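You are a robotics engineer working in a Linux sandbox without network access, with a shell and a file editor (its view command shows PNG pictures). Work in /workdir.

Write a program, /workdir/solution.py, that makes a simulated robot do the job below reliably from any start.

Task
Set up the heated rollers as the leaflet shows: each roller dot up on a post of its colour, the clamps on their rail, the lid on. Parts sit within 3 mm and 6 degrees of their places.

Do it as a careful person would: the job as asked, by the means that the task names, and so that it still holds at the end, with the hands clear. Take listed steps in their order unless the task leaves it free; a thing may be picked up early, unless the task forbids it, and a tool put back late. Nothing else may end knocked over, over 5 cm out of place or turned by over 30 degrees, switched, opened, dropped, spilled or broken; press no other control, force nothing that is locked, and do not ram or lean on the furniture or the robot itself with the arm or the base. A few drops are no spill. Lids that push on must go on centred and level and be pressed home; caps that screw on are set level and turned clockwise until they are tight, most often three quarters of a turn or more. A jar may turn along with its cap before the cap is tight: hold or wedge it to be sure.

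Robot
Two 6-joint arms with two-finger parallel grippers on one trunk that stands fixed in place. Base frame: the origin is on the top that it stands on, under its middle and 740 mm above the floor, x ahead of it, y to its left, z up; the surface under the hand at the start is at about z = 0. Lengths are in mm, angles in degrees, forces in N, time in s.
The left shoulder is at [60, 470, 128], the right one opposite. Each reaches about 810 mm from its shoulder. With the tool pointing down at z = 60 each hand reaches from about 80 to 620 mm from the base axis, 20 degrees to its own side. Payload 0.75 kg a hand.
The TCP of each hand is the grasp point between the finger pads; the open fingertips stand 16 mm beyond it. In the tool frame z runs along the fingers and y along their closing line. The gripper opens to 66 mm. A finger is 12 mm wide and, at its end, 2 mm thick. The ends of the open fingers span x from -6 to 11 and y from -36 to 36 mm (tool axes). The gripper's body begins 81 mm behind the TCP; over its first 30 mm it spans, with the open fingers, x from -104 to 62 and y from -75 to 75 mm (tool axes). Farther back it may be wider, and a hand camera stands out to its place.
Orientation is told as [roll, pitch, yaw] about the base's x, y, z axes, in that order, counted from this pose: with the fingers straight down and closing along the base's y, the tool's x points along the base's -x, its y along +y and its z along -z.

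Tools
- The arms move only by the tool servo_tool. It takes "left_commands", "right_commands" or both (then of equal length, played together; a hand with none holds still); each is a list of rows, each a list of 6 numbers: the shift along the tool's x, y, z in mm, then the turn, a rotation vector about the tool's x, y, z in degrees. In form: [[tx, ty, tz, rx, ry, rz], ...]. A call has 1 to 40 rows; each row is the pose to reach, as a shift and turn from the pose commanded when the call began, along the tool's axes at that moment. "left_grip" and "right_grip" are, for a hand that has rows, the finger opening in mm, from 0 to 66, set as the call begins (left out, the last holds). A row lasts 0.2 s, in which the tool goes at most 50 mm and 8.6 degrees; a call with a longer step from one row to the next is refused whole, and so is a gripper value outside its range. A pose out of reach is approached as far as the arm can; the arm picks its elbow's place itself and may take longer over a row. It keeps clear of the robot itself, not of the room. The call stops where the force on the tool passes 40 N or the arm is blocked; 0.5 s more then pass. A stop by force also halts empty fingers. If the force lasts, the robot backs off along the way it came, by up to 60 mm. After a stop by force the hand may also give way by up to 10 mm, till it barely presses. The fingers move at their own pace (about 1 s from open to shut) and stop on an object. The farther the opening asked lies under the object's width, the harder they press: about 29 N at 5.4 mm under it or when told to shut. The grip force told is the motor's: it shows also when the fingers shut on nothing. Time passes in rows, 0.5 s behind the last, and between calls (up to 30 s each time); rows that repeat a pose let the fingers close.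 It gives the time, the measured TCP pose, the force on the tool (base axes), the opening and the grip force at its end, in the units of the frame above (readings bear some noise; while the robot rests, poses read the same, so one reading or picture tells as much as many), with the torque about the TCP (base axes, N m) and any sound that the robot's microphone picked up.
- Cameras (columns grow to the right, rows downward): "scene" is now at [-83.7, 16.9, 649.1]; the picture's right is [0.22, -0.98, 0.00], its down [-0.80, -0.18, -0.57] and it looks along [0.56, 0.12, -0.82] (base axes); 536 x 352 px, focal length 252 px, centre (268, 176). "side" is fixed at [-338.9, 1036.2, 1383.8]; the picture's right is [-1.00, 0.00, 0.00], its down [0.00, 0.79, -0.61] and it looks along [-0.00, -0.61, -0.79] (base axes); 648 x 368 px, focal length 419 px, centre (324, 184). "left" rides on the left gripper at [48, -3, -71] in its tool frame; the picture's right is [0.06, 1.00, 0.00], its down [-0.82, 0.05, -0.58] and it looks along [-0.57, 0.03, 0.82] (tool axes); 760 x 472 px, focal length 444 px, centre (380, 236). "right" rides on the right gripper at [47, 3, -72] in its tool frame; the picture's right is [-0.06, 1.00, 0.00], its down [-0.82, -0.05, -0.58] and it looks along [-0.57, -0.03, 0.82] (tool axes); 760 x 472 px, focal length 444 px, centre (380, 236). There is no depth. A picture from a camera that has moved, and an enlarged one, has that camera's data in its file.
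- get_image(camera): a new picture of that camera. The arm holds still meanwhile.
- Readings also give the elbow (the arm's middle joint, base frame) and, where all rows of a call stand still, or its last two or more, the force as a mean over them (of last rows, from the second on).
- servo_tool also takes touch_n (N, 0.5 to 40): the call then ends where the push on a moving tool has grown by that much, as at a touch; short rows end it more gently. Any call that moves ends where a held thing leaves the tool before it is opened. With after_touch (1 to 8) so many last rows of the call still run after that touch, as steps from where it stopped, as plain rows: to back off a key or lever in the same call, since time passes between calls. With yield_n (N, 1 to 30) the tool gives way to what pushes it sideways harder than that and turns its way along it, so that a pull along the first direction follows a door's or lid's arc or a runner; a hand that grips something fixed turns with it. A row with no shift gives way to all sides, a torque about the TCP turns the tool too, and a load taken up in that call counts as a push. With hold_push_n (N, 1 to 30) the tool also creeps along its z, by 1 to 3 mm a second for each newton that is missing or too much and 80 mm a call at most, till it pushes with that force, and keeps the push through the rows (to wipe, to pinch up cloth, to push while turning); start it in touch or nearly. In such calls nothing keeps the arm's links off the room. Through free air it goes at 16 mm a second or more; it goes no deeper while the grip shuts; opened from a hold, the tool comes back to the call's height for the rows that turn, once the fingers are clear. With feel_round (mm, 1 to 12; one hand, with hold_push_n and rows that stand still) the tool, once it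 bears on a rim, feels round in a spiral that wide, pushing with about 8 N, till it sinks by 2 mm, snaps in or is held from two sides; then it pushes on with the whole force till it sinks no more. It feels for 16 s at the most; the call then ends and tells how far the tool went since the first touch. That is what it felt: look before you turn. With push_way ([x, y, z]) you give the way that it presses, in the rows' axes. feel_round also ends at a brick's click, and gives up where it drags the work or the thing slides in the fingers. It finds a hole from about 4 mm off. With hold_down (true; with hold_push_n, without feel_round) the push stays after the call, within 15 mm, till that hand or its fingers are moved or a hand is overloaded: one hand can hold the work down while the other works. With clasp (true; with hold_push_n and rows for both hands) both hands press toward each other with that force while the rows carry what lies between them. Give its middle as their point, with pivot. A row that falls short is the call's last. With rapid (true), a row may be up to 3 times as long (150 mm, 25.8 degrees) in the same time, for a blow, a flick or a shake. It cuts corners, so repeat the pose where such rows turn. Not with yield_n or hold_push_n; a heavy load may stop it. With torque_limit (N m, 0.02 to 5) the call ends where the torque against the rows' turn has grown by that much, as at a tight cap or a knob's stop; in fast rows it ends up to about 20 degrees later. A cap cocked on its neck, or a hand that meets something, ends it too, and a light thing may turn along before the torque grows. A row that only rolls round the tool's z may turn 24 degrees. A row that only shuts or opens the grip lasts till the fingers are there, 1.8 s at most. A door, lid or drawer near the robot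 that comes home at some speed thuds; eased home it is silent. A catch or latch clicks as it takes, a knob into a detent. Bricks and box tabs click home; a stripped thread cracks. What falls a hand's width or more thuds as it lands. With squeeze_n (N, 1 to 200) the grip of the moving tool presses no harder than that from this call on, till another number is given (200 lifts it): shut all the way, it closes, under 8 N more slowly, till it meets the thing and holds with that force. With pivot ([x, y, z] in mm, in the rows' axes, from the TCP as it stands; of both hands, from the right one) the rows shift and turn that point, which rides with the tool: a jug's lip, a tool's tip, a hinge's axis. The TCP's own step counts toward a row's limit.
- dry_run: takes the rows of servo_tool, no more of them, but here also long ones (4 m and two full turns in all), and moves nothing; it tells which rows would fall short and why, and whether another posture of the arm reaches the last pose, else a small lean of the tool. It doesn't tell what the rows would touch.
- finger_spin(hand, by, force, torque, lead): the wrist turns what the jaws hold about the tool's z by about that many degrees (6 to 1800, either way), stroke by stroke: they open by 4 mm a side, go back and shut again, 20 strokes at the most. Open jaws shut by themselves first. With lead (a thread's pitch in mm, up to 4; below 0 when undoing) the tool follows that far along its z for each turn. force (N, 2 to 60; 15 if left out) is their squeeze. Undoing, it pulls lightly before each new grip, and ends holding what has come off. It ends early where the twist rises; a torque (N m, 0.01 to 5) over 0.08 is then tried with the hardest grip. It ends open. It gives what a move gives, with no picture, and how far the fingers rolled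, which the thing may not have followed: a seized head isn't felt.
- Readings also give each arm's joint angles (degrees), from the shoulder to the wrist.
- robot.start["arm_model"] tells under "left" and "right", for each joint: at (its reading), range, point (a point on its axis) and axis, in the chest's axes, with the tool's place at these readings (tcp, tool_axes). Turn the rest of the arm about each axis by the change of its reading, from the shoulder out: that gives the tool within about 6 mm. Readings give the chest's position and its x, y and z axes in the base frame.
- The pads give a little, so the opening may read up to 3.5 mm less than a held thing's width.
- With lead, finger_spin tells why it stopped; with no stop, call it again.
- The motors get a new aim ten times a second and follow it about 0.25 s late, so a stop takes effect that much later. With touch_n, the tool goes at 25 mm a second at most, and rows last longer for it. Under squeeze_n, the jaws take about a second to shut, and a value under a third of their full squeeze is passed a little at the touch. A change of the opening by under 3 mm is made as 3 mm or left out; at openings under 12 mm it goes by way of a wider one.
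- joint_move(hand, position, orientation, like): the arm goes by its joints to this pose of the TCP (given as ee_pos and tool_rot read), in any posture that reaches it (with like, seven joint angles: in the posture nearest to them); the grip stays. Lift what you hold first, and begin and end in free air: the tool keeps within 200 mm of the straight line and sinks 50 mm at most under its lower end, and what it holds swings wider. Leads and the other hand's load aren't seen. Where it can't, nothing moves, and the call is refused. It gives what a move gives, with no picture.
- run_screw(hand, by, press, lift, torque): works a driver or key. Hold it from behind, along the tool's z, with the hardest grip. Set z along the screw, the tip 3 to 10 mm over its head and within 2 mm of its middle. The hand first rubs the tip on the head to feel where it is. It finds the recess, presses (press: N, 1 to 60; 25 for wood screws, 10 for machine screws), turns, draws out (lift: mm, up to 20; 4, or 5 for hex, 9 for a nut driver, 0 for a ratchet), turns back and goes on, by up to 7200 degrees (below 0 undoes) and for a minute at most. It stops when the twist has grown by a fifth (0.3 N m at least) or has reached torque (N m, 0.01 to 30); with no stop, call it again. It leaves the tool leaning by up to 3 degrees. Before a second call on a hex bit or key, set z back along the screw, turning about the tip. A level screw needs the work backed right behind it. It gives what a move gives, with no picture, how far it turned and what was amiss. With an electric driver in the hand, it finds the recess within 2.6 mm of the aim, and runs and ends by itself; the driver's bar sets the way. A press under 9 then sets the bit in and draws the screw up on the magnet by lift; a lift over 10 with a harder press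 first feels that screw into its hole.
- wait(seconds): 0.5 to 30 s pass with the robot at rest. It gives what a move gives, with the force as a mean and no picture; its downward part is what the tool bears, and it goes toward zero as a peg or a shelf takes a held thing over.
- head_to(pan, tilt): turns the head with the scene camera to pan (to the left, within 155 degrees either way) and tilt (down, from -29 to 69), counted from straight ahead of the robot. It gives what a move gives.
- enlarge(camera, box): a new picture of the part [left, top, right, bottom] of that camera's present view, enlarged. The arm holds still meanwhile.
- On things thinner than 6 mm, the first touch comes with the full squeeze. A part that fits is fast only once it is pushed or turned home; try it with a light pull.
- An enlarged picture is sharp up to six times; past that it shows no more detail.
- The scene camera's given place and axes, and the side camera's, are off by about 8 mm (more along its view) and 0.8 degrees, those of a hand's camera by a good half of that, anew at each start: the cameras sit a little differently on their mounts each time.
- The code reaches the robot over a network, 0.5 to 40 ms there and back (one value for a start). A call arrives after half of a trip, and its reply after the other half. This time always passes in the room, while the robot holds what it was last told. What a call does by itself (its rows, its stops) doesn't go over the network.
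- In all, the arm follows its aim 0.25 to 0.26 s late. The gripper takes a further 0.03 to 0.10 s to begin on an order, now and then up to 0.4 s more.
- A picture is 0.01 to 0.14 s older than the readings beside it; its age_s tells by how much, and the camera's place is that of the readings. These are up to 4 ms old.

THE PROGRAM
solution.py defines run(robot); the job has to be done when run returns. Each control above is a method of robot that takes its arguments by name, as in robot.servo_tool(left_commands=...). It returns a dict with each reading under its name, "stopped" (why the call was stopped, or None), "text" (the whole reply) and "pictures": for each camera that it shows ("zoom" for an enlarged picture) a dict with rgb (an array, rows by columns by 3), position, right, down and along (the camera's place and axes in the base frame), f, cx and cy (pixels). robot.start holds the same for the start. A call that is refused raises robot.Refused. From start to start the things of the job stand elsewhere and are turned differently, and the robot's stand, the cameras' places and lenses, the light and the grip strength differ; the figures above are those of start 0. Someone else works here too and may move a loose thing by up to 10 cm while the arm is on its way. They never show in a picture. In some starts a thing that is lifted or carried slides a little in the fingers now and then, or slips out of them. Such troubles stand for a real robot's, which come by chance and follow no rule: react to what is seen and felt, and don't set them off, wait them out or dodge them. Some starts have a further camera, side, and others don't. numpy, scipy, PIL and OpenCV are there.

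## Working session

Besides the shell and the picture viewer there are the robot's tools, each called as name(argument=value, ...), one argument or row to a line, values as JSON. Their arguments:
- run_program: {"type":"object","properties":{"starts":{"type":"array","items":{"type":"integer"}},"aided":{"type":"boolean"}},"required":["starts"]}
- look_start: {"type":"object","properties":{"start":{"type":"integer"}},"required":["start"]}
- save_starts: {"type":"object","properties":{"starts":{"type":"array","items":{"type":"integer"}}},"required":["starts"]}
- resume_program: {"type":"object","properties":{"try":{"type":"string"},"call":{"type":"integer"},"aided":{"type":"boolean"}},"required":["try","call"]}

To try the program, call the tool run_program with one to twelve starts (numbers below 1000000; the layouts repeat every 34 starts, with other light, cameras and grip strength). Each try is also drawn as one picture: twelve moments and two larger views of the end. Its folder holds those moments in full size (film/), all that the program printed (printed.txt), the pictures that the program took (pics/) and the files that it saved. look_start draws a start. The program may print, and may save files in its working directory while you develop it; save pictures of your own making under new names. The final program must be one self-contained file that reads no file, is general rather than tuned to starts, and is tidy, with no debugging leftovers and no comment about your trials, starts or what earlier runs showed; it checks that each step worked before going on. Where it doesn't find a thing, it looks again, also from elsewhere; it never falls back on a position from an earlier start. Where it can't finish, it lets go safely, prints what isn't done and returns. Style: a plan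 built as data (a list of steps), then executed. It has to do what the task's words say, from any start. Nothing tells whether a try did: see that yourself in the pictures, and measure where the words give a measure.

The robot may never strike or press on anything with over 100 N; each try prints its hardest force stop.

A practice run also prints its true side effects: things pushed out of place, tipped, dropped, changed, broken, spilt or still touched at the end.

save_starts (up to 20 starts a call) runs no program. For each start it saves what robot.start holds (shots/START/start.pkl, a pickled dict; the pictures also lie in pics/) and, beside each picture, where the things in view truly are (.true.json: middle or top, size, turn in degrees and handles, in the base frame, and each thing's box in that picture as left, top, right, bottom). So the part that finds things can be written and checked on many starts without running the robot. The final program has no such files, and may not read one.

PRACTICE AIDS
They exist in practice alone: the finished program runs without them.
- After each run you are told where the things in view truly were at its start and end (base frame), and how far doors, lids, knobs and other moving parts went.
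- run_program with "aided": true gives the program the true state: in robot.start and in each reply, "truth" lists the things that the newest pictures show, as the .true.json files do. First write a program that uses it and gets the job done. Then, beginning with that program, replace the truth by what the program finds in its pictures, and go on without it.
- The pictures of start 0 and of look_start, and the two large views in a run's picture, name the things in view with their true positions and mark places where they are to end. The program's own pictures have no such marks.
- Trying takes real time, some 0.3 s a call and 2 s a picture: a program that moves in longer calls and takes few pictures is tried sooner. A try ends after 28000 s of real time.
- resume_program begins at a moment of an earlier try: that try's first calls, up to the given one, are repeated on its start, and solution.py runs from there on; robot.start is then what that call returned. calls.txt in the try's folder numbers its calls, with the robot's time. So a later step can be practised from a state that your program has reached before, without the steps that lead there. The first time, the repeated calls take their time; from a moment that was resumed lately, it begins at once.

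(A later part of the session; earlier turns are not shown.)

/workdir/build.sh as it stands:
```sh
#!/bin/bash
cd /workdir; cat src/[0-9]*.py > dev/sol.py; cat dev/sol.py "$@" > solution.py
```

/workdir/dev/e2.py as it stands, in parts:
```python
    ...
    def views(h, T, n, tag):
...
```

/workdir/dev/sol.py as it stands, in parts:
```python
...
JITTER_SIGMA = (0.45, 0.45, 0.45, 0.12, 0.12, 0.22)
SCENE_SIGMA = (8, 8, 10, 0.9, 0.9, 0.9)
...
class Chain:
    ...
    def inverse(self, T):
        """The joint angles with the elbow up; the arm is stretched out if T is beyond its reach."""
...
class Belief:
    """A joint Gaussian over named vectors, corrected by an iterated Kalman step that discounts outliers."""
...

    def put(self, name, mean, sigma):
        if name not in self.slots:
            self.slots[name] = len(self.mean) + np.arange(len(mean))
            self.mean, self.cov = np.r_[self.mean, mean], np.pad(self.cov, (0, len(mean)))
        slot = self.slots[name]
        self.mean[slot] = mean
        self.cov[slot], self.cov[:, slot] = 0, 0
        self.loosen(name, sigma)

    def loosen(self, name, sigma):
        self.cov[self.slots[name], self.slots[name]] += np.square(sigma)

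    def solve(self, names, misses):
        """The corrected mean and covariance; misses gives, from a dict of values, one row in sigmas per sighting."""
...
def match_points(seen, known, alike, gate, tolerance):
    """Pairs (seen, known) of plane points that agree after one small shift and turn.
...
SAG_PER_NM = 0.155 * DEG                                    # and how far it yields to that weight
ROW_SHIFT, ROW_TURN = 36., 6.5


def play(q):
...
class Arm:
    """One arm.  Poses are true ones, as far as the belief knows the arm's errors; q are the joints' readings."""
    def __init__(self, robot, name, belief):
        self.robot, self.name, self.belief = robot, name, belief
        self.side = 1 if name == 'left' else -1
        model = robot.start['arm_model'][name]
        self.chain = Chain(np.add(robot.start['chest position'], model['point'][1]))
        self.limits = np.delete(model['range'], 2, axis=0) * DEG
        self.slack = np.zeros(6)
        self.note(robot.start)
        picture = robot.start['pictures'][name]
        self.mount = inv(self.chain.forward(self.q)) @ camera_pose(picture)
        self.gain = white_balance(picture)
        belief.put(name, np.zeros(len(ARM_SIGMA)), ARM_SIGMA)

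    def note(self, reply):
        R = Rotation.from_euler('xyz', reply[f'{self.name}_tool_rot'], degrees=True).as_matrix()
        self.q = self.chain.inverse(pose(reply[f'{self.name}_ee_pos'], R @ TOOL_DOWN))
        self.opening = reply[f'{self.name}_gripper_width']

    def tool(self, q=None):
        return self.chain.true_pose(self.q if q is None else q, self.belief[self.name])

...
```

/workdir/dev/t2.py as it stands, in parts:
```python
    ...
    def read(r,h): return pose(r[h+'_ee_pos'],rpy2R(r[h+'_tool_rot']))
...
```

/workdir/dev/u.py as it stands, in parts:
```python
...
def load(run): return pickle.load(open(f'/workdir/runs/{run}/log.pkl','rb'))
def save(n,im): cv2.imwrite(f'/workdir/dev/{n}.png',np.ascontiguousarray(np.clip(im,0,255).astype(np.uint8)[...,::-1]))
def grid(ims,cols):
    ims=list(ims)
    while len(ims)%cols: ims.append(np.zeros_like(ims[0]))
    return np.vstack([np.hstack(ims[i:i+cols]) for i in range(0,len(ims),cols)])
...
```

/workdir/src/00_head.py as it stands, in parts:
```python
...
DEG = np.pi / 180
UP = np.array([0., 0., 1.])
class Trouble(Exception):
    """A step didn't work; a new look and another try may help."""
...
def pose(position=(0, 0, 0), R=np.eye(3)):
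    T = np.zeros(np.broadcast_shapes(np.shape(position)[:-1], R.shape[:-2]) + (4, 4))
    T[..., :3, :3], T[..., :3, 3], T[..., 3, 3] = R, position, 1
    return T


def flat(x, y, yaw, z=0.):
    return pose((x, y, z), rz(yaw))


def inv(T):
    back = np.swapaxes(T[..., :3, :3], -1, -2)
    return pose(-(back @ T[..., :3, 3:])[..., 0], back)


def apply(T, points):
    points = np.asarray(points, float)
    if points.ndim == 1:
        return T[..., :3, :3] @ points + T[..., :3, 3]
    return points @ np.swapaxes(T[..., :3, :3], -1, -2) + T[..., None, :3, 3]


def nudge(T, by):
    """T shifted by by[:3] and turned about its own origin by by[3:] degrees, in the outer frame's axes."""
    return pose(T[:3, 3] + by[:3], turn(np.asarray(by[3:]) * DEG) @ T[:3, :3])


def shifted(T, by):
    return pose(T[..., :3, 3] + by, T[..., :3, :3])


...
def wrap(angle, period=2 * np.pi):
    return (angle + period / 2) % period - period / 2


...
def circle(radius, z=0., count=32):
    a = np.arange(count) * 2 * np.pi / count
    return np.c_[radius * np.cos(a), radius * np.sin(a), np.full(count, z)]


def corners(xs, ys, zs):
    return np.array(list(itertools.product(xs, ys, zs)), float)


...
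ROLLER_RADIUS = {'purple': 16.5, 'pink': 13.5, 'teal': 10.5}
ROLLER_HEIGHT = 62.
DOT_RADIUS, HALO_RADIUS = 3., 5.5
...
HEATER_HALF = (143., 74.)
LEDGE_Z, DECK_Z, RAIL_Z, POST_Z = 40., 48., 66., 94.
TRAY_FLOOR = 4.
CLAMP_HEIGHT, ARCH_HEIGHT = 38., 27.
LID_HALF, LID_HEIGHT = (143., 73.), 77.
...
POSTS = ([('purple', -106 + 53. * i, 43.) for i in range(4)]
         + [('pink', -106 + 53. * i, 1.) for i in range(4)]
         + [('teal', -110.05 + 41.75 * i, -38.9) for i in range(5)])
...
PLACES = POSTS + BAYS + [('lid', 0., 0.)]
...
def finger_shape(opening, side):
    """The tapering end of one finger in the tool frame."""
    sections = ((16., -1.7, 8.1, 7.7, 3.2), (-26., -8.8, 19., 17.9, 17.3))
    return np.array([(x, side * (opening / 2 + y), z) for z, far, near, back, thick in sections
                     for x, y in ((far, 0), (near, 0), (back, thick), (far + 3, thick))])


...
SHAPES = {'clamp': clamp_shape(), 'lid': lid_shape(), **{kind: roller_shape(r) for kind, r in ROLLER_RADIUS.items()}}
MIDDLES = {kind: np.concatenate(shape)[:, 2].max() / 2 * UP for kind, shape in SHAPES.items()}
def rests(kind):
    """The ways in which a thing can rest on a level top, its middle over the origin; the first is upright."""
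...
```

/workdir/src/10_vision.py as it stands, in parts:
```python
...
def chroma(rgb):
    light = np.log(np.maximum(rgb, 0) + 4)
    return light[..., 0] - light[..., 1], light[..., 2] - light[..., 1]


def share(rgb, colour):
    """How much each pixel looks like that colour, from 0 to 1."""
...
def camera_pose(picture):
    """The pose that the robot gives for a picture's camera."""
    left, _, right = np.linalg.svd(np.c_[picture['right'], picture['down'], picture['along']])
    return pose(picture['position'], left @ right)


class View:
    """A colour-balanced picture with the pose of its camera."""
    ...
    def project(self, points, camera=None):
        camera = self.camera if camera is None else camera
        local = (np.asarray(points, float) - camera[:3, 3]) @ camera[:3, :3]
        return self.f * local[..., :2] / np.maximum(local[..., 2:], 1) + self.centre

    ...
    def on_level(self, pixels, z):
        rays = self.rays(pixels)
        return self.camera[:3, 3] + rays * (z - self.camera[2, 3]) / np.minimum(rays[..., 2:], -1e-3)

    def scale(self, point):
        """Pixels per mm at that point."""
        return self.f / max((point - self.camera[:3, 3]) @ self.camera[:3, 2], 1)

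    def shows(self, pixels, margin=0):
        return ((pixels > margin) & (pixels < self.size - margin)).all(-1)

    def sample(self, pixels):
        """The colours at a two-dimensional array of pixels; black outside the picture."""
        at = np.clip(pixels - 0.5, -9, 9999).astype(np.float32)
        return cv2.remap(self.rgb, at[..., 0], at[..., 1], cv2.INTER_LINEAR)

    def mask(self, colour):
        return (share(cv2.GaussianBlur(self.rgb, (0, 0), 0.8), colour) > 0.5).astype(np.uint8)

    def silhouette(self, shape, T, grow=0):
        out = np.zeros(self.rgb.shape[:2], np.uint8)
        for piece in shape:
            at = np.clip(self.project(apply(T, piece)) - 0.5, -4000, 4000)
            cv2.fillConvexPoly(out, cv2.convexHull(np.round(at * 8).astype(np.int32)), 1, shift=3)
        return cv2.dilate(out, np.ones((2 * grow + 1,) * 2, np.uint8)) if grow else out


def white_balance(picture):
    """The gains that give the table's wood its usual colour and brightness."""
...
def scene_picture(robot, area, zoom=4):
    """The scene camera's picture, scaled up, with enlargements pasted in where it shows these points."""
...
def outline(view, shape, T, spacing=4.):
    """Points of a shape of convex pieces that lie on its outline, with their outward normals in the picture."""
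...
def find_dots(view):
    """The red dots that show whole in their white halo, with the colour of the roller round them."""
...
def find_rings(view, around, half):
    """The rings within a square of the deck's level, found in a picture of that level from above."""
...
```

```bash
cd /workdir && python - <<'EOF'
import re
def sub(path, old, new, count=1):
    s=open(path).read(); assert old in s, (path, old); open(path,'w').write(s.replace(old,new,count))
sub('src/00_head.py','''    """The tapering end of one finger in the tool frame."""
    sections = ((16., -1.7, 8.1, 7.7, 3.2), (-26., -8.8, 19., 17.9, 17.3))
    return np.array([(x, side * (opening / 2 + y), z) for z, far, near, back, thick in sections
                     for x, y in ((far, 0), (near, 0), (back, thick), (far + 3, thick))])
''','''    """Points on the edges of one tapering finger, in the tool frame."""
    levels = np.array([16.5, 6, -5, -15, -26, -43, -60])
    far, near, thick = (np.interp(-levels, (-16.5, 26, 60), size) for size in ((-1.7, -9, -28), (8.1, 19, 28), (3.2, 17, 28)))
    return np.concatenate([np.c_[x, side * (opening / 2 + y), levels] for x in (far, near) for y in (0 * thick, thick)])
''')
sub('src/00_head.py',"LEDGE_Z, DECK_Z, RAIL_Z, POST_Z = 40., 48., 66., 94.\nTRAY_FLOOR = 4.\n","LEDGE_Z, DECK_Z, RAIL_Z, POST_Z = 40., 48.2, 66., 94.\nFLOOR_Z = 2.  # between the table and the tray's floor\n")
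sub('src/10_vision.py','''    def mask(self, colour):''','''    def crop(self, point, half, size=None):
        """The view of what lies within half of a point, scaled to that many pixels across if a size is given."""
        span = max(8, int(2 * half * self.scale(point)))
        corner = np.round(self.project(point) - span / 2)
        rgb = cv2.warpAffine(self.rgb, np.c_[np.eye(2), -corner], (span, span))
        zoom = min(size or span, span) / span
        cx, cy = (self.centre - corner) * zoom
        rgb = cv2.resize(rgb, (round(span * zoom),) * 2, interpolation=cv2.INTER_AREA)
        return View(dict(rgb=rgb, f=self.f * zoom, cx=cx, cy=cy), self.camera)

    def mask(self, colour):''')
sub('src/20_model.py','''    def put(self, name, mean, sigma):
        if name not in self.slots:
            self.slots[name] = len(self.mean) + np.arange(len(mean))
            self.mean, self.cov = np.r_[self.mean, mean], np.pad(self.cov, (0, len(mean)))
        slot = self.slots[name]
        self.mean[slot] = mean
        self.cov[slot], self.cov[:, slot] = 0, 0
        self.loosen(name, sigma)
''','''    def __contains__(self, name):
        return name in self.slots

    def drop(self, name):
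        keep = np.delete(np.arange(len(self.mean)), self.slots.pop(name, []))
        self.mean, self.cov = self.mean[keep], self.cov[np.ix_(keep, keep)]
        self.slots = {other: np.searchsorted(keep, slot) for other, slot in self.slots.items()}

    def put(self, name, mean, sigma):
        self.drop(name)
        self.slots[name] = len(self.mean) + np.arange(len(mean))
        self.mean, self.cov = np.r_[self.mean, mean], np.pad(self.cov, (0, len(mean)))
        self.loosen(name, sigma)
''')
open('src/10_vision.py','a').write('''

def stands_at(view, mark, top):
    """Whether a dot lies on the top of a roller that stands with its top at that height."""
    centre = view.on_level(mark.pixel, top)
    face = circle(ROLLER_RADIUS[mark.colour] - 2.5)
    wall = face[face @ (view.camera[:3, 3] - centre) > 0] - 16 * UP
    return (0.65 < mark.radius / view.scale(centre) / DOT_RADIUS < 1.4
            and all(share(view.sample(view.project(centre + points)[None]), mark.colour).mean() > 0.6
                    for points in (face, wall)))


def recognise(view, kind, point, floor, others):
    """The resting pose near a point in which a thing covers its colour best, and how well, from 0 to 1.

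    others are the shapes and poses of things that may hide it.
    """
    size = np.linalg.norm(np.ptp(np.concatenate(SHAPES[kind]), axis=0))
    crop = view.crop(point, 0.85 * size, 100)
    coloured = crop.mask(kind).astype(np.float32)
    hidden = (crop.mask('finger') > 0) & (coloured == 0)
    for shape, T in others:
        hidden |= crop.silhouette(shape, T, 1) > 0
    score = np.pad(np.where(hidden, 0, 2 * coloured - 1).astype(np.float32), 22)
    best, best_score = None, -np.inf
    for rest in rests(kind):
        for yaw in np.arange(0, 360, 4 if kind == 'lid' else 12) * DEG:
            height = floor + apply(rest, MIDDLES[kind])[2]
            T = flat(*crop.on_level(crop.project(point), height)[:2], yaw, floor) @ rest
            covered = crop.silhouette(SHAPES[kind], T).astype(np.float32)
            _, fit, _, at = cv2.minMaxLoc(cv2.matchTemplate(score, covered, cv2.TM_CCORR))
            if fit > best_score + 0.5:
                shift = crop.on_level(crop.project(point) + at - 22, height) - crop.on_level(crop.project(point), height)
                best, best_score = (shifted(T, shift), fit / max(covered.sum(), 1)), fit
    return best
''')
EOF
cat > src/40_world.py <<'EOF'


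# ---------------------------------------------------------------- what stands where

WORK_AREA = corners((50, 510), (-460, 290), (0, 70))
HEATER_SHAPE = [corners(*[(-half, half) for half in HEATER_HALF], (0, DECK_Z))]


@dataclass(eq=False)
class Thing:
    """A part at the pose T, or in its place on the heater.  sure is False while a roller's ends may be mixed up."""
    kind: str
    T: np.ndarray
    place: tuple = None
    sure: bool = True


class World:
    """What is known of the heater and the parts.

    The belief holds the errors of the arms and cameras, the heater's pose and the dot of each standing roller,
    which is counted in the heater's frame once the roller is in its place.
    """

    def __init__(self, robot):
        self.robot, self.belief = robot, Belief()
        self.arms = [Arm(robot, name, self.belief) for name in ('right', 'left')]
        self.belief.put('scene', np.zeros(6), SCENE_SIGMA)
        self.things, self.spots, self.leaflet_x = [], [], 500.

    def heater(self, values=None):
        x, y, yaw = (values or self.belief)['heater']
        return flat(x, y, yaw * DEG)

    def seat(self, place):
        kind, x, y = place
        return self.heater() @ flat(x, y, 0, LEDGE_Z if kind == 'lid' else DECK_Z)

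    def filled(self, place):
        return any(thing.place == place for thing in self.things)

    def where(self, thing):
        if thing in self.belief:
            return pose(self.landmark(thing) - ROLLER_HEIGHT * UP)
        return self.seat(thing.place) if thing.place else thing.T

    def floor(self, point):
        """The height of what lies under a point."""
        return DECK_Z if (np.abs(apply(inv(self.heater()), point)[:2]) < HEATER_HALF).all() else FLOOR_Z

    def add(self, kind, T, place=None, sure=True):
        thing = Thing(kind, T, place, sure)
        self.things.append(thing)
        if kind in ROLLER_RADIUS and place:
            self.belief.put(thing, (*place[1:], DECK_Z + ROLLER_HEIGHT), (1.5, 1.5, 0.3))
        elif kind in ROLLER_RADIUS and sure and T[2, 2] > 0.98:
            self.belief.put(thing, apply(T, ROLLER_HEIGHT * UP), (20, 20, 2.5))
        return thing

    def remove(self, thing):
        self.things.remove(thing)
        self.belief.drop(thing)

    # Landmarks are the rings of the free posts and the dots of the standing rollers.

    def landmarks(self, on_heater):
        dots = [thing for thing in self.things if thing in self.belief and bool(thing.place) == on_heater]
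        return dots + [post for post in POSTS if on_heater and not self.filled(post)]

    def landmark(self, owner, values=None):
        if owner in POSTS:
            return apply(self.heater(values), (*owner[1:], DECK_Z))
        dot = (values or self.belief)[owner]
        return apply(self.heater(values), dot) if owner.place else dot

    def match(self, view, marks, on_heater, gate):
        """The marks that belong to known landmarks, by their owners."""
        owners = self.landmarks(on_heater)
        if not owners or not marks:
            return {}
        points = np.array([self.landmark(owner) for owner in owners])
        seen = np.array([[complex(*view.on_level(mark.pixel, point[2])[:2]) for point in points] for mark in marks])
        alike = np.array([[mark.colour == owner[0] and mark.ring if owner in POSTS else
                           mark.colour == owner.kind and 0.7 < mark.radius / view.scale(point) / DOT_RADIUS < 1.4
                           for owner, point in zip(owners, points)] for mark in marks])
        pairs = match_points(seen, points[:, 0] + 1j * points[:, 1], alike, gate, max(4., gate / 5))
        return {owners[j]: marks[i] for i, j in pairs}

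    def register(self, view, sensor, camera, found):
        """Correct the belief and the view's camera by the marks found; camera gives its pose for the sensor's errors."""
        self.belief.put('jitter', np.zeros(6), np.multiply(JITTER_SIGMA, 0.2 if sensor == 'scene' else 1))
        if found:
            pixels = np.array([mark.pixel for mark in found.values()])

            def misses(values):
                points = [self.landmark(owner, values) for owner in found]
                return (view.project(points, nudge(camera(values[sensor]), values['jitter'])) - pixels) / 0.4

            names = [sensor, 'jitter', 'heater'] + [owner for owner in found if owner not in POSTS]
            self.belief.mean, self.belief.cov = self.belief.solve(names, misses)
        view.camera = nudge(camera(self.belief[sensor]), self.belief['jitter'])

    def look(self, arm):
        """A picture by an arm's camera, and the landmarks that it shows."""
        picture = arm.picture()
        view = View(picture, arm.camera(self.belief[arm.name]), arm.gain)
        marks = find_rings(view, self.belief['heater'], 170) + find_dots(view)
        gate = max(11., 50. / (1 + len(arm.views)))
        found = self.match(view, marks, True, gate)
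        strays = [mark for mark in marks if mark.ring and all(mark is not other for other in found.values())]
        if len(found) < max(2, 3 * len(strays)):
            found = {}
        drift = [np.linalg.norm(view.on_level(mark.pixel, point[2]) - point)
                 for owner, mark in found.items() for point in [self.landmark(owner)]]
        if len(arm.views) >= CALIBRATION_VIEWS and found and np.median(drift) > 3.5:
            self.belief.loosen('heater', (4, 4, 2))
        found.update(self.match(view, marks, False, gate))
        self.register(view, arm.name, arm.camera, found)
        if len(found) >= 4:
            arm.views.append(arm.tool())
        return view, found, marks

    def find_heater(self, view, marks):
        """Put the heater where its posts best explain the rings and dots."""
        marks = [mark for mark in marks if mark.colour]
        seen = np.array([complex(*view.on_level(mark.pixel, DECK_Z + ROLLER_HEIGHT * (not mark.ring))[:2])
                         for mark in marks])
        posts = np.array([complex(x, y) for _, x, y in POSTS])
        alike = np.array([[mark.colour == post[0] for post in POSTS] for mark in marks])
        best, best_score = None, 0
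        for (i, j), (k, m) in itertools.combinations(np.argwhere(alike), 2):
            if abs(posts[j] - posts[m]) > 75 and abs(abs((seen[i] - seen[k]) / (posts[j] - posts[m])) - 1) < 0.05:
                spin = (seen[i] - seen[k]) / (posts[j] - posts[m])
                centre = seen[i] - spin * posts[j]
                gap = np.where(alike, np.abs(seen[:, None] - centre - spin * posts), np.inf).min(0)
                score = np.maximum(1 - (gap / 5) ** 2, 0).sum()
                if score > best_score:
                    best, best_score = np.array([centre.real, centre.imag, np.angle(spin) / DEG]), score
        if best_score < 6:
            raise Trouble('the heater is not to be seen')
        if 'heater' not in self.belief or (np.abs(wrap(best - self.belief['heater'], 360)) > (2.5, 2.5, 1)).any():
            self.belief.put('heater', best, (30, 30, 5))

    def add_standing(self, view, marks):
        """Add the standing rollers whose dots are not yet accounted for."""
        for mark in marks:
            known = [self.landmark(thing) for thing in self.things if thing in self.belief]
            if mark.ring or not mark.colour or any(np.linalg.norm(view.on_level(mark.pixel, dot[2]) - dot) < 9 for dot in known):
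                continue
            high = view.on_level(mark.pixel, DECK_Z + ROLLER_HEIGHT)
            posts = [post for post in POSTS if post[0] == mark.colour and not self.filled(post)
                     and np.linalg.norm((high - self.seat(post)[:3, 3])[:2]) < 4]
            top = (DECK_Z if posts else self.floor(high)) + ROLLER_HEIGHT
            if stands_at(view, mark, top):
                self.add(mark.colour, pose(view.on_level(mark.pixel, top) - ROLLER_HEIGHT * UP), *posts)

    def shapes(self, without=None):
        return [(SHAPES[thing.kind], self.where(thing)) for thing in self.things if thing is not without]

    def missing(self, kind):
        held = [arm.held.kind for arm in self.arms if arm.held]
        return [place[0] for place in PLACES].count(kind) - (held + [thing.kind for thing in self.things]).count(kind)

    def add_by_colour(self, view, kind):
        """Add the things of a kind that are still missing where patches of its colour have their shape."""
        if self.missing(kind) <= 0:
            return
        others = self.shapes() + [(HEATER_SHAPE, self.heater())] * (kind == 'lid')
        patches = view.mask(kind)
        for shape, T in others:
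            patches &= 1 - view.silhouette(shape, T, 3)
        count, _, stats, centres = cv2.connectedComponentsWithStats(cv2.morphologyEx(patches, cv2.MORPH_OPEN, np.ones((3, 3))))
        candidates = []
        for i in range(1, count):
            point = view.on_level(centres[i], FLOOR_Z + 20)
            if stats[i, cv2.CC_STAT_AREA] / view.scale(point) ** 2 > (8000 if kind == 'lid' else 150) and point[0] < 560:
                floor = 0. if kind == 'lid' else self.floor(view.on_level(centres[i], DECK_Z + 15))
                candidates.append(recognise(view, kind, view.on_level(centres[i], floor + 20), floor, others))
        added = []
        for T, fit in sorted(candidates, key=lambda candidate: -candidate[1]):
            middle = apply(T, MIDDLES[kind])
            if fit > 0.3 and self.missing(kind) > 0 and all(np.linalg.norm(middle - other) > 20 for other in added):
                self.add(kind, T, sure=kind not in ROLLER_RADIUS)
                added.append(middle)

    def find_spots(self, view):
        """Bare spots of the table, where a part can be set down to be taken anew."""
        heater = view.silhouette(HEATER_SHAPE, self.heater())
        self.spots = []
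        for spot in corners(np.arange(110, 440, 25), np.arange(-300, 160, 25), [0]):
            pixels = view.project(spot + np.array([circle(radius) for radius in range(2, 32, 2)]))
            rgb = cv2.blur(view.sample(pixels), (3, 3))
            yellow = np.subtract(*chroma(rgb))
            if (view.shows(pixels).all() and not heater[tuple(pixels.astype(int).T[::-1])].any()
                    and 0.16 < yellow.min() and yellow.max() < 0.5 and rgb.sum(-1).min() > 0.7 * rgb.sum(-1).max()):
                self.spots.append(spot)

    def survey(self, pan=0, tilt=56):
        """Find the heater and all loose things anew with the scene camera."""
        self.robot.head_to(pan=pan, tilt=tilt)
        picture = scene_picture(self.robot, WORK_AREA)

        def camera(errors):
            return camera_pose(picture) @ nudge(np.eye(4), errors)

        view = View(picture, camera(self.belief['scene']), white_balance(picture))
        marks = find_rings(view, (290, 40), 300) + find_dots(view)
        for thing in [thing for thing in self.things if not thing.place]:
            self.remove(thing)
        self.find_heater(view, marks)
        self.register(view, 'scene', camera, self.match(view, marks, True, 15))
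        self.add_standing(view, marks)
        self.register(view, 'scene', camera, self.match(view, marks, False, 5))
        for kind in (*ROLLER_RADIUS, 'clamp', 'lid'):
            self.add_by_colour(view, kind)
        self.find_spots(view)
        fronts = [apply(T, np.concatenate(shape))[:, 0].max() for shape, T in self.shapes() + [(HEATER_SHAPE, self.heater())]]
        self.leaflet_x = max(self.leaflet_x, max(fronts) + 25)
        return view
EOF
python - <<'EOF'
def sub(path, old, new, count=1):
    s=open(path).read(); assert old in s, (path, old); open(path,'w').write(s.replace(old,new,count))
p='/workdir/src/30_arm.py'
sub(p,"ROW_SHIFT, ROW_TURN = 36., 6.5\n","ROW_SHIFT, ROW_TURN = 36., 6.5\nCALIBRATION_VIEWS = 5\n")
sub(p,'''        self.slack = np.zeros(6)
        self.note(robot.start)''','''        self.slack, self.views, self.held = np.zeros(6), [], None
        self.note(robot.start)''')
sub(p,'''        self.gain = white_balance(picture)
''','''        self.lens, self.gain = View(picture, self.mount), white_balance(picture)
''')
sub(p,'''    def tool(self, q=None):''','''    def picture(self):
        picture = self.robot.get_image(camera=self.name)['pictures'][self.name]
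        self.q = self.chain.inverse(camera_pose(picture) @ inv(self.mount))
        return picture

    def tool(self, q=None):''')
EOF
./build.sh; cat > dev/w1.py <<'EOF'
from sol import *
import sol,sys,time,json
from u import *
class Fake:
    def __init__(s,n): s.start=pickle.load(open(f'/workdir/shots/{n}/start.pkl','rb'))
    def head_to(s,**k): pass
def world(n):
    p,_=pickle.load(open(f'/workdir/runs/008_start{n}/scene.pkl','rb')); sol.scene_picture=lambda r,a:p
    w=World(Fake(n)); v=w.survey(); return w,v
def draw(w,v):
    im=np.clip(v.rgb,0,255).astype(np.uint8).copy()
    for t in w.things:
        pts,_=outline(v,SHAPES[t.kind],w.where(t),4)
        for q in v.project(apply(w.where(t),pts)): cv2.circle(im,tuple(q.astype(int)),1,(255,255,255) if t.sure else (255,0,0),-1)
    for s in w.spots: cv2.circle(im,tuple(v.project(s).astype(int)),4,(0,0,255),-1)
    return im
if __name__=='__main__':
    ims=[]
    for n in (3,4,5,9,13,15,18):
        t0=time.time(); w,v=world(n)
        tr=json.load(open(f'/workdir/shots/{n}/pics/000_scene.true.json'))['things']
        print(n,'%.1fs'%(time.time()-t0),w.belief['heater'],[t['centre'][:2]+[t['yaw']] for t in tr if 'heater' in t['name']],{k:w.missing(k) for k in SHAPES},len(w.spots),w.leaflet_x.__round__(),[(t.kind,round(t.T[2,2],1)) for t in w.things if t not in w.belief])
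        ims.append(cv2.resize(draw(w,v)[330:1250,250:1900],None,fx=.6,fy=.6,interpolation=cv2.INTER_AREA))
    save('g',grid(ims[:6],2))
EOF
cd dev && python w1.py
```

```text
3 2.5s [326.1  -29.62  -2.88] [[339.0, -35.0, -3.0]] {'clamp': 0, 'lid': 0, 'purple': 0, 'pink': 0, 'teal': 0} 58 500 [('pink', np.float64(0.0)), ('teal', np.float64(0.0)), ('clamp', np.float64(1.0)), ('clamp', np.float64(1.0)), ('clamp', np.float64(1.0)), ('clamp', np.float64(1.0)), ('lid', np.float64(1.0))]
4 1.7s [295.62 145.65  19.98] [[294.0, 134.0, 19.0]] {'clamp': 0, 'lid': 0, 'purple': 0, 'pink': 0, 'teal': 0} 109 623 [('clamp', np.float64(1.0)), ('clamp', np.float64(1.0)), ('clamp', np.float64(1.0)), ('clamp', np.float64(1.0)), ('lid', np.float64(1.0))]
5 1.6s [305.84 105.16  17.85] [[308.0, 109.0, 19.0]] {'clamp': 0, 'lid': 0, 'purple': 0, 'pink': 0, 'teal': 0} 101 557 [('clamp', np.float64(1.0)), ('clamp', np.float64(1.0)), ('clamp', np.float64(1.0)), ('clamp', np.float64(1.0)), ('lid', np.float64(1.0))]
9 1.6s [313.63  38.64  87.47] [[300.0, 41.0, 87.0]] {'clamp': 0, 'lid': 0, 'purple': 0, 'pink': 0, 'teal': 0} 71 513 [('clamp', np.float64(1.0)), ('clamp', np.float64(1.0)), ('clamp', np.float64(1.0)), ('clamp', np.float64(1.0)), ('lid', np.float64(1.0))]
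13 1.6s [342.92 -45.17 179.7 ] [[346.0, -47.0, 180.0]] {'clamp': 0, 'lid': 0, 'purple': 0, 'pink': 0, 'teal': 0} 93 527 [('clamp', np.float64(1.0)), ('clamp', np.float64(1.0)), ('clamp', np.float64(1.0)), ('clamp', np.float64(1.0)), ('lid', np.float64(1.0))]
15 2.0s [316.67  48.38  98.79] [[317.0, 50.0, 98.0]] {'clamp': 0, 'lid': 0, 'purple': 0, 'pink': 0, 'teal': 0} 89 532 [('teal', np.float64(0.0)), ('clamp', np.float64(1.0)), ('clamp', np.float64(1.0)), ('clamp', np.float64(1.0)), ('clamp', np.float64(1.0)), ('lid', np.float64(1.0))]
18 1.6s [220.08  80.99 136.17] [[218.0, 79.0, 136.0]] {'clamp': 0, 'lid': 0, 'purple': 0, 'pink': 0, 'teal': 0} 61 531 [('clamp', np.float64(1.0)), ('clamp', np.float64(1.0)), ('clamp', np.float64(1.0)), ('clamp', np.float64(1.0)), ('lid', np.float64(1.0))]
```

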